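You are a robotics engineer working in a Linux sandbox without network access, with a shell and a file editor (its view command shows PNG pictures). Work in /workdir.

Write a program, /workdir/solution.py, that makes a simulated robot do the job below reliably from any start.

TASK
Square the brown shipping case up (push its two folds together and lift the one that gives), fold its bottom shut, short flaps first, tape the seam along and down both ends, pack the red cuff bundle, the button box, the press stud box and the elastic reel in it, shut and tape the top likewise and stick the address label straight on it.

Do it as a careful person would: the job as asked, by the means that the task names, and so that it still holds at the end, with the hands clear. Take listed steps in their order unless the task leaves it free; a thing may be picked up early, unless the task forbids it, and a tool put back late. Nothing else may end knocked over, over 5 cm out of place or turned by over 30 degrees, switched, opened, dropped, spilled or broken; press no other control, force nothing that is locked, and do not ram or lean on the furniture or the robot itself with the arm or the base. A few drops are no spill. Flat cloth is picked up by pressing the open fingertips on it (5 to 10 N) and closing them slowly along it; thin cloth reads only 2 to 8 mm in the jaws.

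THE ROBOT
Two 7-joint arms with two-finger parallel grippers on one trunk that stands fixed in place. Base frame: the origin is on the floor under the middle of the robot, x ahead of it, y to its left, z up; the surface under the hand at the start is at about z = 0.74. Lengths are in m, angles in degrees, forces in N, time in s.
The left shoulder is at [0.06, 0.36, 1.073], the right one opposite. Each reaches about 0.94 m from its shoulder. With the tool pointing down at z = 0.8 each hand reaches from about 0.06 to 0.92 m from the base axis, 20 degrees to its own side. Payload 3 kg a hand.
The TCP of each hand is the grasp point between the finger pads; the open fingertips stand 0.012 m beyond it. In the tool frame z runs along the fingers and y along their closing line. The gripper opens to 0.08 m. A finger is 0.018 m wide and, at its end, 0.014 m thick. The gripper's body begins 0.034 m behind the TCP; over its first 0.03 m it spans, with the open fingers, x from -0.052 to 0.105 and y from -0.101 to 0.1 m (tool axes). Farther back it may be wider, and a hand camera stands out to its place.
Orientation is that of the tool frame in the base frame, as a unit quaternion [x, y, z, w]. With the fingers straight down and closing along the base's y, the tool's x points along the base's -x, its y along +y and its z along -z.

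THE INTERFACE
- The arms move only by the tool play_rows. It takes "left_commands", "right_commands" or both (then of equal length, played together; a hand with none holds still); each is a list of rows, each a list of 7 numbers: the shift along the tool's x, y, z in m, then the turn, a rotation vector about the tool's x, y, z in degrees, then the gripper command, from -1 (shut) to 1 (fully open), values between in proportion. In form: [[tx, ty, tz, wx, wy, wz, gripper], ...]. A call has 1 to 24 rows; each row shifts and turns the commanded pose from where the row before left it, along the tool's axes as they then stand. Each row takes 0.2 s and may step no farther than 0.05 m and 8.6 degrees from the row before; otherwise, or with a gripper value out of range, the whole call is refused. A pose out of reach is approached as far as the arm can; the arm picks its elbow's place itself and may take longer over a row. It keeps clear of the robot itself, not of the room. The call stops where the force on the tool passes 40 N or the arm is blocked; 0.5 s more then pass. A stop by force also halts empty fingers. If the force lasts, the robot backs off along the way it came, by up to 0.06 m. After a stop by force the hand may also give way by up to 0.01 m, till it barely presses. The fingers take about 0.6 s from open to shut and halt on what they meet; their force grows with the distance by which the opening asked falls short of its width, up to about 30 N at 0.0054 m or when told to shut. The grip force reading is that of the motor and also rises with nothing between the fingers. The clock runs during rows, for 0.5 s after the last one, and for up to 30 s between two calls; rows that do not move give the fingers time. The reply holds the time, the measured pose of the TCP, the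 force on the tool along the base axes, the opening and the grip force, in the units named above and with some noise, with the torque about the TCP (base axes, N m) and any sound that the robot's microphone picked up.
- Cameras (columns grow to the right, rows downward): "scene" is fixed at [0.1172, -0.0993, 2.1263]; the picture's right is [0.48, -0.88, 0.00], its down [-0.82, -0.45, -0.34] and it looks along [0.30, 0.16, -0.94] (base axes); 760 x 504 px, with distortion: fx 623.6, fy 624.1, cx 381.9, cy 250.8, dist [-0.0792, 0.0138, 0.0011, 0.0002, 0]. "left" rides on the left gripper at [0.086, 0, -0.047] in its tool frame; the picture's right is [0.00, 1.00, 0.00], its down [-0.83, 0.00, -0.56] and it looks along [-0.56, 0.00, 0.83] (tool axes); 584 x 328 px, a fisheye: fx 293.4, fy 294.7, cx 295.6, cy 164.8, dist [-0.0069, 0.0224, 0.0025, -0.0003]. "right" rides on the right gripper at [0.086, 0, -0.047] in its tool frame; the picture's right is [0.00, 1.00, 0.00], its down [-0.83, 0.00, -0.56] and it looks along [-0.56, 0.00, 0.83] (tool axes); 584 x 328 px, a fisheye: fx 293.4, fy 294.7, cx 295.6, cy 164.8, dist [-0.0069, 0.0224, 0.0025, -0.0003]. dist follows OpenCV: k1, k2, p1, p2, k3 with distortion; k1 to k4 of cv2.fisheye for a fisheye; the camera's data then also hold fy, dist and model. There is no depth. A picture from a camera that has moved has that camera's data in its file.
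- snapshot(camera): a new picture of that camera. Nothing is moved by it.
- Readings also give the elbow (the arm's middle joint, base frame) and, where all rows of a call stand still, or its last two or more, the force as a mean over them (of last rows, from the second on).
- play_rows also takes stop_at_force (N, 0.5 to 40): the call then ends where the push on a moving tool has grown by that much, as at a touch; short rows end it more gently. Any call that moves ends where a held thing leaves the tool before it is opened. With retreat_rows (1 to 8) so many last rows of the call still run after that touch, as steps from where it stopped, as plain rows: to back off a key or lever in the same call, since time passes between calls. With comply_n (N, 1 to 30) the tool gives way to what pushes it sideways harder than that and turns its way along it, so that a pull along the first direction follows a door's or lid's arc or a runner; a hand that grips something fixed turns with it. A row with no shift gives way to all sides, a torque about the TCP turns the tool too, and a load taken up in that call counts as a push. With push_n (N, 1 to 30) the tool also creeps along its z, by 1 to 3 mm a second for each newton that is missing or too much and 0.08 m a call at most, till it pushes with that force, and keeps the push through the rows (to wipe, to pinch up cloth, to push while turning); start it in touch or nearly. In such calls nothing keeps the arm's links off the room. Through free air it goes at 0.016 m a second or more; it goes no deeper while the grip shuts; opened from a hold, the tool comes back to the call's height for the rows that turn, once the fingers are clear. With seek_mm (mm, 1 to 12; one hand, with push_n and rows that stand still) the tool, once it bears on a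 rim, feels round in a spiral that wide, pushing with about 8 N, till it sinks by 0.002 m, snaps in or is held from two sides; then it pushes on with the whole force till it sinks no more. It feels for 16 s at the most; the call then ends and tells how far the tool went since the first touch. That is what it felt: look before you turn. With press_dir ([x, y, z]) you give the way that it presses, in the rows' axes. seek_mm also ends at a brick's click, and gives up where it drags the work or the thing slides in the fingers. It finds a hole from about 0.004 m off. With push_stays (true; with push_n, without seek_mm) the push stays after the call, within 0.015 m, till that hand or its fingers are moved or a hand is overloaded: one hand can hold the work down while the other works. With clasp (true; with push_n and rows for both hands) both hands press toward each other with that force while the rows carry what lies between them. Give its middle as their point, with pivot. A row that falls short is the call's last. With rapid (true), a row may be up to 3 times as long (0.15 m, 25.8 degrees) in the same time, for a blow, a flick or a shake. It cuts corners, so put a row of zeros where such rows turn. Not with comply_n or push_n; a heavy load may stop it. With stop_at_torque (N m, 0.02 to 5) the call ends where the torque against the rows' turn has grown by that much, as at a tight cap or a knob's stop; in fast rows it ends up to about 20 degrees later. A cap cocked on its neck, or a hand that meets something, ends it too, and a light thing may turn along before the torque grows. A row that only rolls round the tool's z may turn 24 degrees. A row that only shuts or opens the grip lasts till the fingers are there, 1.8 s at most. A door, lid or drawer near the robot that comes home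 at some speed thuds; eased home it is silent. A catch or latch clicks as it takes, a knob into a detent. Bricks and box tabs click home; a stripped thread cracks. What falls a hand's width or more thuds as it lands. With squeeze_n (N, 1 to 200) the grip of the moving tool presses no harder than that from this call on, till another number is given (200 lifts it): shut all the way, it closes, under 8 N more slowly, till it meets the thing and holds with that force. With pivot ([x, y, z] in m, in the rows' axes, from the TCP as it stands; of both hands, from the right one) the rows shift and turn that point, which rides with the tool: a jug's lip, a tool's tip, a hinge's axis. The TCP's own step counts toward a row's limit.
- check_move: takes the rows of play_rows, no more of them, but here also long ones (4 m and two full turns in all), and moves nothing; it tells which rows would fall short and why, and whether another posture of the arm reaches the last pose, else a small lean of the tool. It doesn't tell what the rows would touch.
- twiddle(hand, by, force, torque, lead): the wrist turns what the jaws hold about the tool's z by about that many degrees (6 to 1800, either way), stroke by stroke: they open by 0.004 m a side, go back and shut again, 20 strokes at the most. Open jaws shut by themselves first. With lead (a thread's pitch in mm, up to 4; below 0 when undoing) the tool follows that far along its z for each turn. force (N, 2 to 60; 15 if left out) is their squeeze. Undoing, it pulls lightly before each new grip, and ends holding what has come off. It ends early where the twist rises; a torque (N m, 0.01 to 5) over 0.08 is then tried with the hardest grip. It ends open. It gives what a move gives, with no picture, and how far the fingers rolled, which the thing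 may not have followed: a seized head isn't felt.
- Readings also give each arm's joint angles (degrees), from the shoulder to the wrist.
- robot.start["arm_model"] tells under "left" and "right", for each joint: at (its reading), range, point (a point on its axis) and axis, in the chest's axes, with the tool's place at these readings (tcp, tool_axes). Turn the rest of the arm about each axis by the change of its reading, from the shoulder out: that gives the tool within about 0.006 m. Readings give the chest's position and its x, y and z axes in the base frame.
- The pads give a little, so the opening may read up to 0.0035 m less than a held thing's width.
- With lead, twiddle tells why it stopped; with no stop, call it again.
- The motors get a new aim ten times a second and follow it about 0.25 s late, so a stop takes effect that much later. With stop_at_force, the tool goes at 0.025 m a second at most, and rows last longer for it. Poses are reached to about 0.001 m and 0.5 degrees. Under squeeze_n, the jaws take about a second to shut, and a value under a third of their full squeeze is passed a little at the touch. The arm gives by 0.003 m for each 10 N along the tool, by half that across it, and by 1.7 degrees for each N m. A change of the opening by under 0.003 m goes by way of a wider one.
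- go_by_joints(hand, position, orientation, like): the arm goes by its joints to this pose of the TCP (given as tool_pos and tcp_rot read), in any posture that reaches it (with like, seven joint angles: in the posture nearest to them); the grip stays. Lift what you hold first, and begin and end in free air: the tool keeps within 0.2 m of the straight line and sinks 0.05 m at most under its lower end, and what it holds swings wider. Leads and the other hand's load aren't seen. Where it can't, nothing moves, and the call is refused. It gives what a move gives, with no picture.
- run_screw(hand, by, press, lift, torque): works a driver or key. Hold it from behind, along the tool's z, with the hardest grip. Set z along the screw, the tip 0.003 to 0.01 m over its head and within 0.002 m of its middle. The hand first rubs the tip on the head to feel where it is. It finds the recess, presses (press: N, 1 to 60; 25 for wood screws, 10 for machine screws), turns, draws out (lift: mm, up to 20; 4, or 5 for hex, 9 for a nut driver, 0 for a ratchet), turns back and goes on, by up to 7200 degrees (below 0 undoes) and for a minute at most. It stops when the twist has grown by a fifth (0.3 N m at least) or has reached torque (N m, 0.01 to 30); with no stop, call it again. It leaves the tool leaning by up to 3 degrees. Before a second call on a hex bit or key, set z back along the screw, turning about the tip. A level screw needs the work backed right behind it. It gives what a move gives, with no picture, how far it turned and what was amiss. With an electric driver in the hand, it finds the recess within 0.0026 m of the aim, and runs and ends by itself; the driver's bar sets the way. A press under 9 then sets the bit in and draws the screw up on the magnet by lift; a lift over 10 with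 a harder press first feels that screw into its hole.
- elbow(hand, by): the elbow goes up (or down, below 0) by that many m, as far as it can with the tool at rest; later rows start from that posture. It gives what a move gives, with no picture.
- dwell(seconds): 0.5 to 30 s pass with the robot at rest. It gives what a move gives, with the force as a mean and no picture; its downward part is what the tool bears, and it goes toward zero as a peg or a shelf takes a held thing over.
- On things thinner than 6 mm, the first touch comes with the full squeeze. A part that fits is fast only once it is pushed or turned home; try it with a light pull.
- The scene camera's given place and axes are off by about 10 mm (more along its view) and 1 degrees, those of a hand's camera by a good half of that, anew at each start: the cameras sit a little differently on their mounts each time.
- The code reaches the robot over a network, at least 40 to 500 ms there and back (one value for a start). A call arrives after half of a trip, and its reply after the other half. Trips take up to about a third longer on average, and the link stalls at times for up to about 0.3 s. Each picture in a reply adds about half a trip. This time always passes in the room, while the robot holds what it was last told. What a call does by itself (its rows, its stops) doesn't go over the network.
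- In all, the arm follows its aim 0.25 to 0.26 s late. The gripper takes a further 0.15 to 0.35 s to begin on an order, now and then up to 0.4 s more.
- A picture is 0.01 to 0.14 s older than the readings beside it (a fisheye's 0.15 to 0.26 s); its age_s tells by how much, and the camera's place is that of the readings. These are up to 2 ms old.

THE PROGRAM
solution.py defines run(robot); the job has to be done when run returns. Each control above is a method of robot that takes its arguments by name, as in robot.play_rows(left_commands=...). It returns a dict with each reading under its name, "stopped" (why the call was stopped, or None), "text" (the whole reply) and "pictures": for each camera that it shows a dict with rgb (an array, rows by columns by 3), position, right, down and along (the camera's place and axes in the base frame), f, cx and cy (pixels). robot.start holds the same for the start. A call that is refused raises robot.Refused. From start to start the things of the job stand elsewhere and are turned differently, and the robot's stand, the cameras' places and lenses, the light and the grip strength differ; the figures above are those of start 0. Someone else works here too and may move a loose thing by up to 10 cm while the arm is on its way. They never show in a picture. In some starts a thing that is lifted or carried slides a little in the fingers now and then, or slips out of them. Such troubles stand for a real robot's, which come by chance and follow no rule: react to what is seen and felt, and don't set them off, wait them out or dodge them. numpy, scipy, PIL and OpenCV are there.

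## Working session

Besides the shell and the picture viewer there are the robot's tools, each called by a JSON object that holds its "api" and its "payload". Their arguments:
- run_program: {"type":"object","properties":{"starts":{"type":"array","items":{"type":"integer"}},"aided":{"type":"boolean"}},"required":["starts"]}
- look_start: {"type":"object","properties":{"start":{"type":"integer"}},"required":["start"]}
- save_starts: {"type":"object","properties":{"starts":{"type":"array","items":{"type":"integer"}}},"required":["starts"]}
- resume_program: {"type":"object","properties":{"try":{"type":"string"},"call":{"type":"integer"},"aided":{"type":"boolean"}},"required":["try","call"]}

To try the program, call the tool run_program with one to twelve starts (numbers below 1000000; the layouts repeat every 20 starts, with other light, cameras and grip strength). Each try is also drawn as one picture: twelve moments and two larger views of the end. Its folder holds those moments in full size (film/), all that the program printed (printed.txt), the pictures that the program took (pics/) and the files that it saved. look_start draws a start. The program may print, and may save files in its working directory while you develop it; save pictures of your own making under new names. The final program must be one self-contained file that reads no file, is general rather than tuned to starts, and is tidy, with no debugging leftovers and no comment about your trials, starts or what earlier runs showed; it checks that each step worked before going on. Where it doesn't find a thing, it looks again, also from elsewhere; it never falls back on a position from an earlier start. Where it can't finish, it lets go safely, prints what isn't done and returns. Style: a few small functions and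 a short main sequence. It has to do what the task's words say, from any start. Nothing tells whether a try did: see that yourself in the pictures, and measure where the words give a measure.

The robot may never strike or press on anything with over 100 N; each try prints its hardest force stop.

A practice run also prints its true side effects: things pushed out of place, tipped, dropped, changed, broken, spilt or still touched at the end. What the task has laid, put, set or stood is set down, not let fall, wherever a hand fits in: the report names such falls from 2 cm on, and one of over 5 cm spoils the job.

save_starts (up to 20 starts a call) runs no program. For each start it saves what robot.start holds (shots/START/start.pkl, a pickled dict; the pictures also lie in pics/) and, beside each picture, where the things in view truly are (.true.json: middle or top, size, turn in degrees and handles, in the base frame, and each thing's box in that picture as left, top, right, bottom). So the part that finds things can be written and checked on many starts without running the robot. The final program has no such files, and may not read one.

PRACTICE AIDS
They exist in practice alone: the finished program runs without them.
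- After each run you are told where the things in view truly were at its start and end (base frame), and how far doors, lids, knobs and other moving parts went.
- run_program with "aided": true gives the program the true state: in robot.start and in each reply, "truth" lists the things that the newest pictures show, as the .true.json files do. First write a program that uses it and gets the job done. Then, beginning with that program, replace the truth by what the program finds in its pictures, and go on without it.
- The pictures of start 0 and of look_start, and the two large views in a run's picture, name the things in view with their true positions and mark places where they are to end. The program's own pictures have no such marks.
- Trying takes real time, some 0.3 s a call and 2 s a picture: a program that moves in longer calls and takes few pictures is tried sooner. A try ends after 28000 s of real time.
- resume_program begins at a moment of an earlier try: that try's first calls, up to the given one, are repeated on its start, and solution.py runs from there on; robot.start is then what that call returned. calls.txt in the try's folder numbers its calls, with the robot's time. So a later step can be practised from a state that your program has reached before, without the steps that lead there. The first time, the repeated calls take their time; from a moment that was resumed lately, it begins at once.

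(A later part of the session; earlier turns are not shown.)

```bash
cd /workdir; cat src/f_bench.py src/z_dev.py; cat t_mock.py
```

```text
# ---------------------------------------------------------------- knowing where things are, and moving the case

class Bench:
    """What is known of the things on the table."""

    def __init__(self, arms):
        self.arms, self.place, self.edge = arms, {}, None
        self.sought = [FLAT, GUN, LABEL, TRAY, LEAFLET, *ITEMS]
        self.case, self.top, self.skew, self.flaps = None, INVERTED, 0, {SHORT: 0, LONG: 0}

    def obstacles(self, *ignored):
        solids = [put(self.place[thing], BULK[thing]) for thing in BULK if thing in self.place and thing not in ignored]
        return [ConvexHull(solid).equations for solid in [TRUNK, *solids]]

    def survey(self):
        """Finds all that is still sought; looks again from other places for what is missed."""
        arms, views = self.arms, []
        for numbers in ((0, 1, 2), (3, 4, 5)):
            arms.swing({hand: [overview(hand, k) for k in numbers] for hand in HANDS})
            for k in numbers:
                arms.move({hand: [overview(hand, k)] for hand in HANDS})
                views += arms.look(*HANDS)
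            if not arms.mounts:
                arms.tables = {hand: table_colour([v for v in views if v.hand == hand]) for hand in HANDS}
                arms.mounts = calibrate(views, arms.tables)
                views = [v.correct(arms.mounts[v.hand], arms.tables[v.hand]) for v in views]
                self.edge = front_edge(views)
            missed = [thing.name for thing in self.sought if not self.find(views, thing)]
            if not missed:
                return
        raise Trouble('I cannot find the ' + ', '.join(missed))

    def find(self, views, thing):
        def allowed(grid):
            if thing not in ITEMS:
                return grid[..., 0] > self.edge
            others = [near(self.place[item], .04)(grid) for item in ITEMS if thing is REEL and item is not REEL and item in self.place]
            return near(self.place[TRAY], .26)(grid) & ~np.any(others, 0)
        if thing in ITEMS and TRAY not in self.place:
            return False
        hands = ['right'] if thing in (GUN, LABEL) else HANDS if thing in (FLAT, LEAFLET) else ['left']
        frame = locate([v for v in views if v.hand in hands], thing, allowed)
        if frame is not None:
            self.place[thing] = frame
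        return frame is not None

    def confirm(self, thing, *hands):
        """Looks again from close by, since things get moved."""
        frame, tint = refit(self.arms.look(*hands), thing, self.place[thing])
        check(tint > .2 and apart(frame, self.place[thing])[0] < .012, f'the {thing.name} has moved')
        self.place[thing] = frame
        return frame

    def outline(self, frame):
        return case_solids(frame, self.top, self.skew, self.flaps[SHORT], self.flaps[LONG])

    def find_case(self, pair, ways=lambda frame: None):
        """Brings the hands over two opposite sides of the standing case, ready for ways(frame), and measures it."""
        def solids(x):
            return case_solids(spot(*x[:3]), self.top, *x[3:])
        for _ in range(4):
            before = self.case
            over = paired(before, pair, [viewing(self.top)])
            self.arms.swing(joined(over, ways(before) or over))
            views, x = self.arms.look(*HANDS), vec(*planar(before), self.skew, *self.flaps.values())
            for size in (2, 1):
                x, tint = fit(views, card, solids, x, size * vec(.005, .005, 3, 3, 4, 4), .04 * size)
            self.case, self.skew, self.flaps = spot(*x[:3]), x[3], {SHORT: x[4], LONG: x[5]}
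            if tint > .4 and apart(before, self.case)[0] < .03:
                return
        raise Trouble('I cannot make out the case')

    def rate(self, moves, yaws, load, stay=True):
        """The best spot for the case for moves(frame), and its worth; it stays where it is if that will do."""
        middle = (self.place[TRAY][1, 3] + self.place[GUN][1, 3]) / 2
        frames = [spot(self.edge + x, middle + y, yaw) for x in np.arange(.1, .35, .04) for y in np.arange(-.18, .19, .04) for yaw in yaws]
        options = []
        for frame in frames + [self.case, self.case @ turn(UP, 180)] * stay:
            distance, angle = apart(frame, self.case)
            angle = min(angle, 180 - angle)
            if put(frame, brick((-.11, .11), (-.075, .075), (0,)))[:, 0].min() > self.edge + .01:
                cost = 4 * (distance + angle > 1e-3) + 10 * distance + angle / 45
                options.append((frame, cost, moves(frame), put(frame, load)))
        return best(options, self.obstacles())

    def spot_for(self, *needs, **options):
        frame, score = self.rate(*needs, **options)
        check(score > -14, 'there is no room for the case')
        return frame

    def settle(self, moves, yaws, load):
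        """Carries the case to a spot that suits moves(frame): by a flap if they stand, else between the hands."""
        goal = self.spot_for(moves, yaws, load)
        if np.linalg.norm(goal[:3, 3] - self.case[:3, 3]) > 1e-6 or abs(sind(yaw_of(goal) - yaw_of(self.case))) > 1e-6:
            (self.carry_by_flap if abs(self.flaps[LONG]) < 12 and abs(self.flaps[SHORT]) < 30 else self.carry_by_walls)(goal)
        self.case = goal

    def carry_by_walls(self, goal):
        arms, height = self.arms, self.top - .027

        def ways(frame, off, up=0):
            return paired(frame, LONG, [clasping(height + up, off)])
        self.find_case(LONG, lambda frame: joined(ways(frame, 0), ways(goal, 0)))
        self.clasp(ways(self.case, .03, .09), ways(self.case, .018), ways(self.case, -.005))
        start, end = (sides(frame, LONG)['left'] for frame in (self.case, goal))
        frames = [start, *blend(start, end, count(start, end, .02, 5))]
        arms.move({hand: [lifted(f, .005) @ turn(UP, side) @ clasping(height, -.005) for f in frames]
                   for hand, side in zip(HANDS, (0, 180))}, step=.021, swivel=5.1)
        arms.move(joined(ways(goal, -.005, -.001), ways(goal, .02)), step=.005)
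        self.case = goal
        arms.move(ways(goal, .06, .15))

    def clasp(self, above, beside, pressed):
        arms = self.arms
        arms.grip = dict.fromkeys(HANDS, 1.)
        arms.move(above)
        arms.move(beside, step=.025, still=3)
        free = arms.force('left') - arms.force('right')
        arms.move(pressed, step=.005, still=3)
        squeeze = (arms.force('left') - arms.force('right') - free) @ sides(self.case, LONG)['left'][:3, 0] / 2
        check(squeeze > 4, 'the hands did not meet the case')

    def carry_by_flap(self, goal):
        def way(hand, side, camera, flip):
            grip = turn(UP, side) @ pinching(self.top, self.skew, 0) @ turn(UP, camera)
            start, end = self.case @ grip, goal @ turn(UP, flip) @ grip
            return {hand: [raised(start), start, lifted(start, .008), lifted(end, .008), end]}
        choices = [(hand, *angles) for hand in HANDS for angles in itertools.product((0, 180), repeat=3)]
        turns = [apart(self.case, goal @ turn(UP, choice[3]))[1] for choice in choices]
        choice = best([(c, a / 30, [way(*c)], NOTHING) for c, a in zip(choices, turns)], self.obstacles())[0]
        check(choice, 'I cannot reach a flap')
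        hand, (_, start, *rest) = choice[0], way(*choice)[choice[0]]
        self.arms.park(*[other for other in HANDS if other != hand])
        self.pinch(hand, start, rest)
        self.arms.go(hand, *rest, step=.015, swivel=4)
        self.case = goal
        self.unpinch(hand)

    def pinch(self, hand, pose, later):
        arms = self.arms
        arms.open(hand, .05)
        arms.swing({hand: [pose, *later]})
        arms.go(hand, lifted(pose, .05))
        arms.go(hand, pose, step=.012)
        check(.0015 < arms.jaws(hand, 0) < .008, 'the fingers missed the flap')

    def unpinch(self, hand):
        held = self.arms.gap(hand)
        self.arms.jaws(hand, .03)
        self.arms.by(hand, .08 * UP)
        check(held > .0015, 'the case slipped from the fingers')


# ---------------------------------------------------------------- development only
import builtins, pickle, sys, time, traceback, base64
np.set_printoptions(precision=4, suppress=True, linewidth=170)
TRUTH = {}
def log(*a):
    for name in ('log.txt', 'trace.txt'):
        with open(name, 'a') as f: builtins.print(*a, file=f)
class Spy:
    def __init__(s, robot, n=0):
        s.r, s.start, s.Refused, s.n = robot, robot.start, robot.Refused, n; s.keep(robot.start)
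    def keep(s, rep):
        s.last = rep if 't' in rep else s.last
        for t in rep.get('truth') or []: TRUTH[t['name']] = t
        return rep
    def __getattr__(s, name):
        def call(**kw):
            s.n += 1; rep = s.keep(getattr(s.r, name)(**kw)); f = sys._getframe(1); where = []
            while f and f.f_code.co_name != 'run':
                if f.f_code.co_name not in ('move', 'go', 'by', 'look', '<listcomp>', '<dictcomp>', 'spy_find', 'spy_confirm', 'attempt'): where.append(f'{f.f_code.co_name}:{f.f_lineno}')
                f = f.f_back
            extra = [l[:150] for l in rep['text'].split('\n') if (':' not in l[:22] and 'allow a turn' not in l) or l.startswith('heard')]
            with open('trace.txt', 'a') as o:
                if name == 'snapshot':
                    builtins.print(s.n, 'snap', kw['camera'], where[0], state(rep.get('truth')), file=o)
                else:
                    hs = [h for h in HANDS if h + '_commands' in kw or kw.get('hand') == h or name == 'dwell']
                    builtins.print(s.n, f"{rep['t']:.0f}s", '<'.join(where[:2]), *[f"{h[0]} {np.round(rep[h + '_tool_pos'], 3)} F{np.array(rep[h + '_force'])} T{np.linalg.norm(rep[h + '_ft_torque']):.2f} g{rep[h + '_finger_gap']} m{np.min([np.array(rep[h + '_joint angles']) - np.degrees(LIMITS[:, 0]), np.degrees(LIMITS[:, 1]) - rep[h + '_joint angles']]):.0f}" for h in hs], *extra, file=o)
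            return rep
        return call
def state(truth):
    s = ''
    for t in truth or []:
        n = t['name']
        if n in ('brown shipping case', 'address label'): s += f" {n[-5:]} {t['centre']} {t['yaw']} {t['tilt']};"
        elif 'now' in t and (abs(t['now']) > 1.5 and 'wall' not in n or 'wall' in n and 'w=' not in s): s += ' ' + ''.join(w[0] if w not in ('back', 'bottom') else w[:2] for w in n.split()[3:]) + f"={t['now']:g}"
    return s
SEEN = []
def spy_look(self, *hands, look=Arms.look):
    TRUTH.clear(); views = look(self, *hands); SEEN[:] = views; return views
Arms.look = spy_look
def true_case():
    W = {n.split()[3]: t for n, t in TRUTH.items() if n.endswith('wall')}; c = TRUTH.get('brown shipping case')
    if c: W['front'] = c
    for a, b in (('front', 'back'), ('left', 'right')):
        if a in W and b in W: return (np.array(W[a]['centre']) + W[b]['centre']) / 2, c['yaw'] if c else None
    return None, None
def spy_find(self, pair, ways=lambda frame: None, find=Bench.find_case):
    before = (self.case, self.top, self.skew, dict(self.flaps))
    try: find(self, pair, ways)
    finally:
        P, yaw = true_case(); err = '' if P is None else f"err {put(inv(self.case), P)[:2] * -1000} " + ('' if yaw is None else f'{(yaw_of(self.case) - yaw + 90) % 180 - 90:.1f}')
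        log('  case', planar(self.case), f'skew {self.skew:.0f} flaps {self.flaps[SHORT]:.0f} {self.flaps[LONG]:.0f} moved {apart(before[0], self.case)[0] * 1000:.0f}', err, '|', state(TRUTH.values()).split(';')[-1])
        with open('cases.pkl', 'ab') as f: pickle.dump((before, [(v.hand, v.gap, v.pose, cv2.imencode('.png', v.rgb)[1], v.focal, v.centre, v.lens) for v in SEEN], self.arms.tables, dict(TRUTH)), f)
Bench.find_case = spy_find
def spy_refit(views, thing, frame, refit=refit):
    new, tint = refit(views, thing, frame)
    if len(views) < 3: log(f'  refit {thing.name} tint {tint:.2f}', planar(inv(frame) @ new))
    return new, tint
refit = spy_refit
def spy_best(options, obstacles, best=best):
    t = time.process_time(); w, s = best(options, obstacles); log(f'  best of {len(options)}:', planar(w) if isinstance(w, np.ndarray) else w, f'{s:.0f} cpu {time.process_time() - t:.0f}'); return w, s
best = spy_best
def dump(bench, k, n):
    a = bench.arms; S = dict(k=k, n=n, place={t.name: T for t, T in bench.place.items()}, sought=[t.name for t in bench.sought],
        bench={key: v for key, v in vars(bench).items() if key not in ('arms', 'place', 'sought')}, arms={key: v for key, v in vars(a).items() if key not in ('robot', 'now')})
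    with open('states.pkl', 'ab') as f: pickle.dump(S, f)
def restore(bench, S):
    N = {t.name: t for t in bench.sought}; bench.place = {N[n]: T for n, T in S['place'].items()}; bench.sought = [N[n] for n in S['sought']]
    vars(bench).update(S['bench']); vars(bench.arms).update(S['arms'])
RESUME, LAST = None, 99
def run(robot):
    S = pickle.loads(base64.b64decode(RESUME)) if RESUME else dict(k=0, n=0)
    robot = Spy(robot, S['n']); bench = Bench(Arms(robot))
    if RESUME: restore(bench, S)
    for k, (name, step, *args) in list(enumerate(steps()))[S['k']:LAST]:
        dump(bench, k, robot.n); log(f"#{k} {name} (call {robot.n}, t {robot.last['t']:.0f})")
        try: step(bench, *args)
        except (Trouble, robot.Refused) as e: log('TROUBLE', e, 'call', robot.n, [f'{f.name}:{f.lineno}' for f in traceback.extract_tb(e.__traceback__)][1:]); break
        except Exception as e: log(traceback.format_exc()); break
    log('end', robot.n, robot.last['t'], 'grip', robot.last['left_grip_force'], robot.last['right_grip_force'])
    robot.snapshot(camera='scene')
"""kinematic mock: checks python errors + planner on saved layouts"""
import sys,os,pickle,glob
src=''.join(open(f).read() for f in sorted(glob.glob('/workdir/src/*.py')) if 'z_dev' not in f)
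exec(src); np.set_printoptions(precision=3,suppress=True,linewidth=170)
LAY=pickle.load(open('/workdir/layouts.pkl','rb')); out=[]
def log(*a): pass
class Fake:
    class Refused(Exception): pass
    def __init__(s):
        s.T={h:parked(h) for h in HANDS}; s.t=0; s.n=0; s.start=s.rep()
    def rep(s,stopped=None):
        d=dict(text='',stopped=stopped,t=s.t); s.n+=1
        for h in HANDS: d.update({h+'_tool_pos':s.T[h][:3,3],h+'_tcp_rot':Rotation.from_matrix(s.T[h][:3,:3]).as_quat(),h+'_force':[0,0,0],h+'_finger_gap':.022})
        return d
    def play_rows(s,**k):
        for h in HANDS:
            R=k.get(h+'_commands',[]); assert len(R)<=24
            for r in R:
                assert np.linalg.norm(r[:3])<=.05 and np.linalg.norm(r[3:6])<=8.6,r
                s.T[h]=s.T[h]@shift(r[:3])@turn(vec(*r[3:6]),1)
                if not len(postures(h,s.T[h])): out.append(f'UNREACH {h} '+sys._getframe(2).f_code.co_name+sys._getframe(3).f_code.co_name)
            if R: n=len(R)
        s.t+=.2*n+.8; return s.rep()
    def dwell(s,seconds): s.t+=seconds; return s.rep()
    def go_by_joints(s,hand,position,orientation,like):
        s.T[hand]=shift(position); s.T[hand][:3,:3]=Rotation.from_quat(orientation).as_matrix(); s.t+=3; return s.rep()
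def check(good,what):
    if not good and ('room' in what or 'reach' in what): out.append('FAIL '+what)
Arms.look=lambda s,*h:[]
def fit(views,tint,solids,x,steps,slack=0): return x,1
def best(o,ob,b=best):
    w,s=b(o,ob); out.append((f'({w[0,3]:.2f},{w[1,3]:.2f},{yaw_of(w):.0f})' if isinstance(w,np.ndarray) else str(np.round(w,2).tolist() if not isinstance(w,tuple) or not isinstance(w[0],str) else w[0][0]))+f'{s:.0f}'); return w,s
def swing(self,ways,f=Arms.swing):
    for h,w in ways.items():
        m=ease(h,[raised(w[0]),*w])[0]
        if m<4: out.append(f'[{h[0]}{m:.0f} {sys._getframe(1).f_code.co_name}]')
    f(self,ways)
Arms.swing=swing
for k in eval(sys.argv[1]):
    F,e=LAY[k]; r=Fake(); b=Bench(Arms(r)); b.edge=.33 if k==6 else e; b.place={t:F[t.name] for t in b.sought}; out.clear()
    for i,(name,step,*a) in list(enumerate(steps()))[1:]:
        n=len(out); step(b,*a)
        if len(out)>n: out.insert(n,'| '+step.__name__[:5])
    print(k,*out,f't {r.t:.0f} calls {r.n}',flush=True)
```

```bash
cd /workdir; cat src/g_job.py
```

```text
# ---------------------------------------------------------------- squaring up

def opening(flat):
    return joined(at_folds(flat, 0, -.012, .1), at_folds(flat, 0, -.012), at_folds(flat, 52, 0))


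def slide_clear(bench):
    """Drags the flat case to where the hands can get at its folds."""
    arms, flat = bench.arms, bench.place[FLAT]
    rim = np.mgrid[-.11:.261:.037, -.125:.126:.05, .01:.02:.02].reshape(3, -1).T
    options = []
    for dx, dy in itertools.product(np.arange(-6, 7) * .02, repeat=2):
        frame = shift(dx, dy, 0) @ flat
        if put(frame, brick((-.11, .11), (-.05, .05), (0,)))[:, 0].min() > bench.edge:
            nip = lying(frame, 20) @ pinching(INVERTED, 20, -.04, 45)
            moves = [opening(frame), {'right': [lifted(nip, .1), nip @ shift(0, 0, -.06), nip]}]
            options.append(((dx, dy), 6 * bool(dx or dy) + 30 * np.hypot(dx, dy), moves, put(frame, rim)))
    drag = best(options, bench.obstacles())[0]
    check(drag, 'there is no room to open the case')
    if any(drag):
        pose = flat @ shift(.075, 0, .022) @ leaning(0)
        arms.open('right', .08)
        arms.park('left')
        arms.swing({'right': [pose]})
        arms.go('right', lifted(pose, .12))
        pose = bench.confirm(FLAT, 'right') @ shift(.075, 0, .022) @ leaning(0)
        arms.go('right', lifted(pose, .02))
        check(arms.go('right', lifted(pose, -.008), stop_at_force=3), 'the flat case is not there')
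        arms.go('right', *[arms.aim['right']] * 5, shift(*drag, 0) @ arms.aim['right'], step=.009, push_n=8)
        arms.trust('right')
        arms.by('right', .2 * UP)
        bench.place[FLAT] = refit(arms.look('right'), FLAT, shift(*drag, 0) @ bench.place[FLAT])[0]


def open_case(bench):
    """Pushes the two folds together and lifts the right one."""
    arms = bench.arms
    slide_clear(bench)
    arms.grip = dict.fromkeys(HANDS, -1.)
    arms.swing(opening(bench.place[FLAT]))
    arms.move(at_folds(bench.place[FLAT], 0, -.012, .14))
    flat = bench.confirm(FLAT, *HANDS)
    arms.move(at_folds(flat, 2, -.012, .03))
    check(not arms.move(at_folds(flat, 2, -.012), stop_at_force=8), 'a fingertip came down on something')
    arms.go('left', *at_folds(flat, 2, 0)['left'], step=.004)
    check(arms.go('right', *at_folds(flat, 2, .02)['right'], step=.003, stop_at_force=4), 'the folds are not where I saw them')
    slack = shift(arms.aim['right'][:3, 3] - at_folds(flat, 2, 0)['right'][0][:3, 3])

    def work(steps, **options):
        ways = joined(*[at_folds(flat, angle, squeeze) for angle, squeeze in steps])
        arms.move({'left': ways['left'], 'right': [slack @ T for T in ways['right']]}, **options)
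    work([(2, .01)], step=.003)
    work([(7, .01), (12, .008), (22, .004), (32, .002), (42, .001), (52, .0005)], step=.006)
    arms.wait(8)
    work([(42, 0), (32, 0), (22, -.001), (17, -.012)], step=.006)
    arms.move(at_folds(flat, 17, -.02, .17))
    views = arms.look(*HANDS)
    x, tint = fit(views, card, lambda x: case_solids(lying(spot(*x[:3]), x[3]), INVERTED, x[3], 0, 0), vec(*planar(flat), 20), (.004, .004, 2, 4))
    bench.place[FLAT], bench.skew = spot(*x[:3]), x[3]
    check(tint > .4 and bench.skew > 13, 'the case did not open')


def stand_case(bench):
    """Takes the opened case by a bottom flap and stands it up, bottom upward; the hand keeps holding it."""
    arms, flat, skew = bench.arms, bench.place[FLAT], bench.skew
    swept = np.vstack([solid for a in (17, 60, 100, 136) for solid in case_solids(skewed(np.eye(4), a), INVERTED, a, 0, 0)[:1]])

    def moves(held):
        return [{'right': rolling(flat, skew, skewed(held, skew))[::3]},
                {'left': [lifted(squaring(held, 15, .03), .2), *[squaring(held, a) for a in (15, 60, 100, 136)]]}]
    bench.case = flat
    held = bench.spot_for(moves, (-105, -90, -75, -60), swept, stay=False)
    way = rolling(flat, skew, skewed(held, skew))
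    under = put(lying(flat, skew), (.075 * cosd(skew) - .04, .075 * sind(skew) + SKIN, INVERTED - SKIN + FLAP))
    entry = shift(under - way[0][:3, 3]) @ way[0] @ shift(0, -.02, .012)
    arms.open('right', .05)
    arms.park('left')
    arms.swing({'right': [entry @ shift(0, 0, -.06), *way]})
    arms.go('right', lifted(entry @ shift(0, 0, -.06), .08), entry @ shift(0, 0, -.05))
    arms.go('right', entry, way[0], step=.01)
    check(.0015 < arms.jaws('right', 0) < .012, 'the fingers missed the flap')
    arms.go('right', *way[1:], step=.015, swivel=4)
    check(arms.gap('right') > .0015, 'the case slipped from the fingers')
    arms.by('right', -.005 * UP, step=.003)
    bench.case = skewed(held, skew)
    bench.sought.remove(FLAT)


def square_case(bench):
    """Bends the walls' creases well past square, since card springs back."""
    arms, held = bench.arms, bench.case @ inv(skewed(np.eye(4), bench.skew))
    if arms.grip['right'] > -1:
        arms.park('left')
        bench.pinch('right', bench.case @ pinching(INVERTED, bench.skew, -.04), [])
    way = [squaring(held, angle) for angle in np.linspace(bench.skew, 136, 14)]
    start = squaring(held, bench.skew, .02)
    outside = shift(-.07 * held[:3, 0]) @ start
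    arms.open('left', 0)
    arms.swing({'left': [outside, start, *way]})
    arms.go('left', outside, start, step=.03)
    arms.go('left', *way, step=.01)
    arms.wait(5)
    arms.go('left', *[squaring(held, angle) for angle in (120, 100, 85, 70)], step=.01)
    arms.by('left', -.06 * held[:3, 0] + .15 * UP)
    bench.case, bench.skew = skewed(held, 84), 84
    bench.unpinch('right')
    bench.find_case(SHORT)
    check(abs(bench.skew - 90) < 15, 'the case is not square')


# ---------------------------------------------------------------- flaps

def make_room_for_flaps(bench):
    top = bench.top

    def moves(frame):
        folds = [paired(frame, pair, [viewing(top), spreading(top, pair, 0), spreading(top, pair, -115),
                                      *[folding(top, pair, a) for a in (-75, 0, last)]]) for pair, last in ((SHORT, 140), (LONG, 90))]
        return folds + [{'left': [lifted(frame @ stowing(item), .17), frame @ stowing(item)]} for item in ITEMS if top == UPRIGHT]
    bench.settle(moves, range(-90, 90, 15), np.vstack(case_solids(np.eye(4), top, 90, -110, -115)))


def spread(bench, pair, angle, seconds):
    """Bends two opposite flaps outward."""
    arms, top = bench.arms, bench.top
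    arms.grip = dict.fromkeys(HANDS, -1.)
    bench.find_case(pair, lambda frame: paired(frame, pair, [spreading(top, pair, 0), spreading(top, pair, angle)]))
    first = bench.flaps[pair]
    inside = spreading(top, pair, first, .016)
    arms.move(paired(bench.case, pair, [lifted(inside, .045)]))
    arms.move(paired(bench.case, pair, [inside]), step=.015)
    arms.move(paired(bench.case, pair, [spreading(top, pair, a) for a in np.linspace(first, angle, 9)]), step=.008)
    arms.wait(seconds)
    arms.move(paired(bench.case, pair, [spreading(top, pair, a) for a in np.linspace(angle, -42, 4)]), step=.012)
    arms.move(paired(bench.case, pair, [shift(.04, 0, .1) @ spreading(top, pair, -42)]))
    bench.flaps[pair] = .56 * angle


def fold(bench, pair):
    """Folds two opposite flaps in and holds them so that their creases set; the short ones go well past level."""
    arms, top = bench.arms, bench.top
    last, rest, seconds = (143, 83, 30) if pair == SHORT else (92, 40, 20)
    arms.grip = dict.fromkeys(HANDS, -1. if pair == SHORT else 1.)
    bench.find_case(pair, lambda frame: paired(frame, pair, [folding(top, pair, a) for a in (min(0, bench.flaps[pair]), 0, last)]))
    first = min(bench.flaps[pair] - 10, -12)
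    outside = shift(.012, 0, 0) @ folding(top, pair, first)
    arms.move(paired(bench.case, pair, [lifted(outside, .07), outside]), step=.03)
    arms.move(paired(bench.case, pair, [folding(top, pair, a) for a in np.linspace(first, 0, 6)]), step=.007)
    way = paired(bench.case, pair, [folding(top, pair, a) for a in np.linspace(10, last, 10)])
    check(not arms.move(way, step=.005, stop_at_force=24), 'the flaps jam')
    arms.wait(seconds)
    arms.move(paired(bench.case, pair, [folding(top, pair, a) for a in np.linspace(last, rest - 15, 5)]), step=.008)
    arms.move(paired(bench.case, pair, [shift(.05, 0, .1) @ folding(top, pair, rest - 15)]))
    bench.flaps[pair] = rest


def turn_over(bench):
    arms = bench.arms

    def roll(frame, way, off=0):
        return joined(flipping(frame, way, [0], .088, off), flipping(frame, way, range(0, 181, 10), .18, off),
                      flipping(frame, way, [180], .105, off))

    def moves(frame, way):
        ends = flipping(frame, way, [0], .088, .03), flipping(frame, way, range(0, 181, 30), .18, 0), flipping(frame, way, [180], .09, .03)
        return [joined(*ends)]
    load = np.vstack(bench.outline(np.eye(4)))
    way = max((1, -1), key=lambda way: bench.rate(lambda frame: moves(frame, way), range(-45, 46, 15), load)[1])
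    bench.settle(lambda frame: moves(frame, way), range(-45, 46, 15), load)
    bench.find_case(LONG, lambda frame: moves(frame, way)[0])
    case = bench.case
    bench.clasp(flipping(case, way, [0], .2, .03), flipping(case, way, [0], .088, .018), flipping(case, way, [0], .088, -.0055))
    arms.move(roll(case, way, -.0055), step=.015, swivel=5)
    arms.move(flipping(case, way, [180], .0905, -.0055), step=.003)
    bench.top, bench.flaps = UPRIGHT, {SHORT: 0, LONG: 0}
    arms.move(flipping(case, way, [180], .0905, .02), step=.005)
    arms.move(flipping(case, way, [180], .3, .06))


# ---------------------------------------------------------------- taping

def tape(bench):
    """Fetches the gun, tapes the seam along and down both ends, and puts the gun back."""
    arms, top = bench.arms, bench.top

    def carry(frame):
        grip = bench.place[GUN] @ GUN_ROLLER @ GUN_GRIP
        high = lifted(grip, top + .27)
        return [grip, high, *[frame @ T @ GUN_GRIP for T in taping(top)], high]

    def moves(frame):
        holds = [frame @ T for T in holding(top)]
        return [{'right': carry(frame)[1:]}, {'left': [raised(holds[0]), *holds]}]
    bench.settle(moves, range(-195, -89, 15), np.vstack(bench.outline(np.eye(4))))
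    bench.find_case(LONG)
    arms.park('left')
    arms.open('right', .052)
    arms.swing({'right': carry(bench.case)})
    arms.go('right', lifted(carry(bench.case)[0], .2))
    bench.confirm(GUN, 'right')
    arms.go('right', lifted(carry(bench.case)[0], .08))
    bench.confirm(GUN, 'right')
    grip, high, entry, ready, *_, leave, _ = carry(bench.case)
    arms.go('right', lifted(grip, .025))
    arms.go('right', grip, step=.005)
    check(abs(arms.jaws('right', 0) - .022) < .003, 'the fingers missed the handle of the tape gun')
    try:
        arms.by('right', .03 * UP, step=.005)
        arms.go('right', high, step=.03)
        arms.go('right', entry, ready, step=.03, swivel=5)
        run_gun(bench)
    finally:
        arms.rise('left')
        if arms.gap('right') > .01:
            arms.go('right', lifted(arms.aim['right'], max(0, high[2, 3] - arms.aim['right'][2, 3])), high, lifted(grip, .02), step=.035, swivel=6)
            arms.go('right', lifted(grip, -.004), step=.004, stop_at_force=3)
            arms.jaws('right', .052)
            arms.by('right', .1 * UP)
    bench.flaps = {SHORT: 90, LONG: 90}


def run_gun(bench):
    """The left hand holds the case down; the tape is heard ripping off the roll wherever the roller presses it on."""
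    arms, case, top, grip = bench.arms, bench.case, bench.top, GUN_GRIP
    ahead, rim = (case @ T for T in holding(top))

    def roll(*places, step=.005):
        arms.go('right', *[case @ gun_on(top, *place) @ grip for place in places], step=step, swivel=2.5)

    def heard(word):
        return arms.heard.count(word)
    arms.open('left', .08)
    arms.swing({'left': [ahead, rim]})
    arms.go('left', lifted(ahead, .08))
    arms.go('left', ahead, step=.008)
    check(arms.press('left', -UP, 20, .012)[1] > 10, 'the case is not under my hand')

    arms.heard = []
    roll((0, FIRST_LEAN, -TAIL, .003))
    off = .003 - arms.press('right', case[:3, 0], 6, .012, lambda: heard('rip'))[0]
    for jab in (.004, .007, .01):
        if not heard('rip'):
            roll((0, FIRST_LEAN, -TAIL, off + .006), (0, FIRST_LEAN, -TAIL, off - jab), (0, FIRST_LEAN, -TAIL, off), step=.02)
    roll((0, FIRST_LEAN, -TAIL, off), (0, FIRST_LEAN, -.005, off), (0, FIRST_LEAN, 0, 0))
    first = heard('rip')
    roll((30, 21, 0, .003), (60, 18, 0, .003), (90, TOP_LEAN, -.106, .003))
    off = .003 - arms.press('right', -UP, 9, .014)[0]
    roll((90, TOP_LEAN, -.04, off))

    arms.by('left', .03 * UP, step=.008)
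    arms.go('left', shift(.03 * case[:3, 0] - .1 * case[:3, 1]) @ lifted(ahead, .05), lifted(rim, .06), lifted(rim, .012))
    arms.go('left', lifted(rim, .002), step=.005)
    arms.press('left', -UP, 18, .012)
    roll((90, TOP_LEAN, .108, off))
    seam = heard('rip') - first
    grip = shift(-off - .003, 0, 0) @ grip
    roll(*[(slope, np.interp(slope, [90, 180], [TOP_LEAN, LAST_LEAN]), 0, 0) for slope in (91, 105, 120, 135, 150, 165, 180)], (180, LAST_LEAN, .006, 0), step=.008)
    off = -arms.press('right', -case[:3, 0], 6, .009)[0]
    roll((180, LAST_LEAN, TAIL, off))
    last = heard('rip') - first - seam
    arms.heard = []
    roll((180, 52, TAIL, off / 2), step=.009)
    for lean in (47, 43, 39, CUT_LEAN):
        if not heard('snap'):
            roll((180, lean, TAIL, off / 2), step=.009)
    roll((180, CUT_LEAN + 5, TAIL, .025), step=.009)
    arms.go('right', case @ taping(top)[-1] @ grip, step=.03, swivel=5)
    log('rips', first, seam, last, 'snaps', heard('snap'))


# ---------------------------------------------------------------- packing and labelling

def pack(bench, item):
    arms, (width, *_) = bench.arms, ITEMS[item]
    drop = bench.case @ stowing(item)

    def way(yaw):
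        grip = bench.place[item] @ turn(UP, yaw) @ picking(item)
        return [lifted(grip, .2), grip, lifted(grip, .2), lifted(drop, .17), drop]
    yaws = range(0, 360, 30 if item is REEL else 180)
    yaw = best([(yaw, 0, [{'left': way(yaw)[:2]}], NOTHING) for yaw in yaws], [])[0]
    arms.open('left', width + .016)
    arms.swing({'left': way(yaw)})
    arms.go('left', lifted(way(yaw)[1], .08))
    bench.confirm(item, 'left')
    _, grip, high, over, _ = way(yaw)
    arms.go('left', lifted(grip, .035))
    check(not arms.go('left', grip, step=.006, stop_at_force=5), 'the fingers came down on something')
    check(abs(arms.jaws('left', 0) - width) < .005, f'the fingers missed the {item.name}')
    arms.go('left', high, step=.025)
    arms.go('left', over, lifted(drop, .03), step=.035, swivel=6)
    arms.go('left', lifted(drop, -.006), step=.004, stop_at_force=3)
    arms.jaws('left', width + .007)
    bench.sought.remove(item)
    del bench.place[item]
    arms.by('left', .17 * UP, step=.025)


def label(bench):
    """The right hand lays the label on one top flap; the left presses it on while the right lets go."""
    arms = bench.arms

    def target(frame):
        return frame @ shift(0, .037 * side, UPRIGHT)

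    def fetch(frame):
        nip = bench.place[LABEL] @ nipping(-.057, .075, 40, roll)
        out = bench.place[LABEL] @ nipping(-.077, .09, 40, roll)
        return [nip @ shift(0, 0, -.05), nip, out, lifted(out, .17), *[target(frame) @ T for T in laying(roll)]]

    def moves(frame):
        return [{'right': fetch(frame)[3:]}, {'left': [lifted(target(frame) @ on_top(.03, 0, 45), up) for up in (.2, 0)]}]
    side, roll = 1, -90
    bench.settle(moves, range(15, 136, 15), np.vstack(bench.outline(np.eye(4))))
    bench.find_case(SHORT)
    arms.park('left')
    arms.open('right', .03)
    arms.swing({'right': fetch(bench.case)})
    arms.go('right', fetch(bench.case)[0])
    bench.confirm(LABEL, 'right')
    before, nip, out, high, over, *lay = fetch(bench.case)
    arms.go('right', before, nip, step=.008)
    arms.jaws('right', 0)
    arms.go('right', out, step=.004)
    arms.go('right', high, step=.015)
    arms.go('right', over, step=.025, swivel=5)
    arms.go('right', *lay, step=.006, swivel=3)
    place = target(bench.case)
    arms.open('left', .03)
    arms.swing({'left': [place @ on_top(.03, 0, 45)]})
    for x in (.038, .002, -.038):
        arms.go('left', place @ on_top(x, .03, 45))
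        arms.go('left', place @ on_top(x, .002, 45), step=.007)
        arms.press('left', -UP, 9, .009)
        if x == .002:
            arms.jaws('right', .008)
            arms.by('right', -.04 * place[:3, 0], step=.004)
            arms.by('right', -.08 * place[:3, 0] + .1 * UP)
        arms.by('left', .03 * UP, step=.01)
    arms.rise(*HANDS)


# ---------------------------------------------------------------- the job

def steps():
    shut = [('fold the short flaps', fold, SHORT), ('fold the long flaps', fold, LONG), ('tape the seam', tape)]
    return [('find the things', Bench.survey), ('open the case', open_case), ('stand the case up', stand_case), ('square the case', square_case),
            ('move the case', make_room_for_flaps), ('spread the long flaps', spread, LONG, -105, 1), *shut,
            ('turn the case over', turn_over), ('move the case', make_room_for_flaps),
            ('spread the long flaps', spread, LONG, -118, 15), ('spread the short flaps', spread, SHORT, -112, 2),
            ('park', lambda bench: (bench.find_case(SHORT), bench.arms.park('right'))),
            *[('pack the ' + item.name, pack, item) for item in ITEMS], *shut, ('stick the label on', label)]
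```

```bash
cd /workdir; (python3 t_mock.py 'range(0,20,2)' > mock_a.txt 2>&1 &) ; (python3 t_mock.py 'range(1,20,2)' > mock_b.txt 2>&1 &); ./mk last=4
```

```text
1285 lines
```

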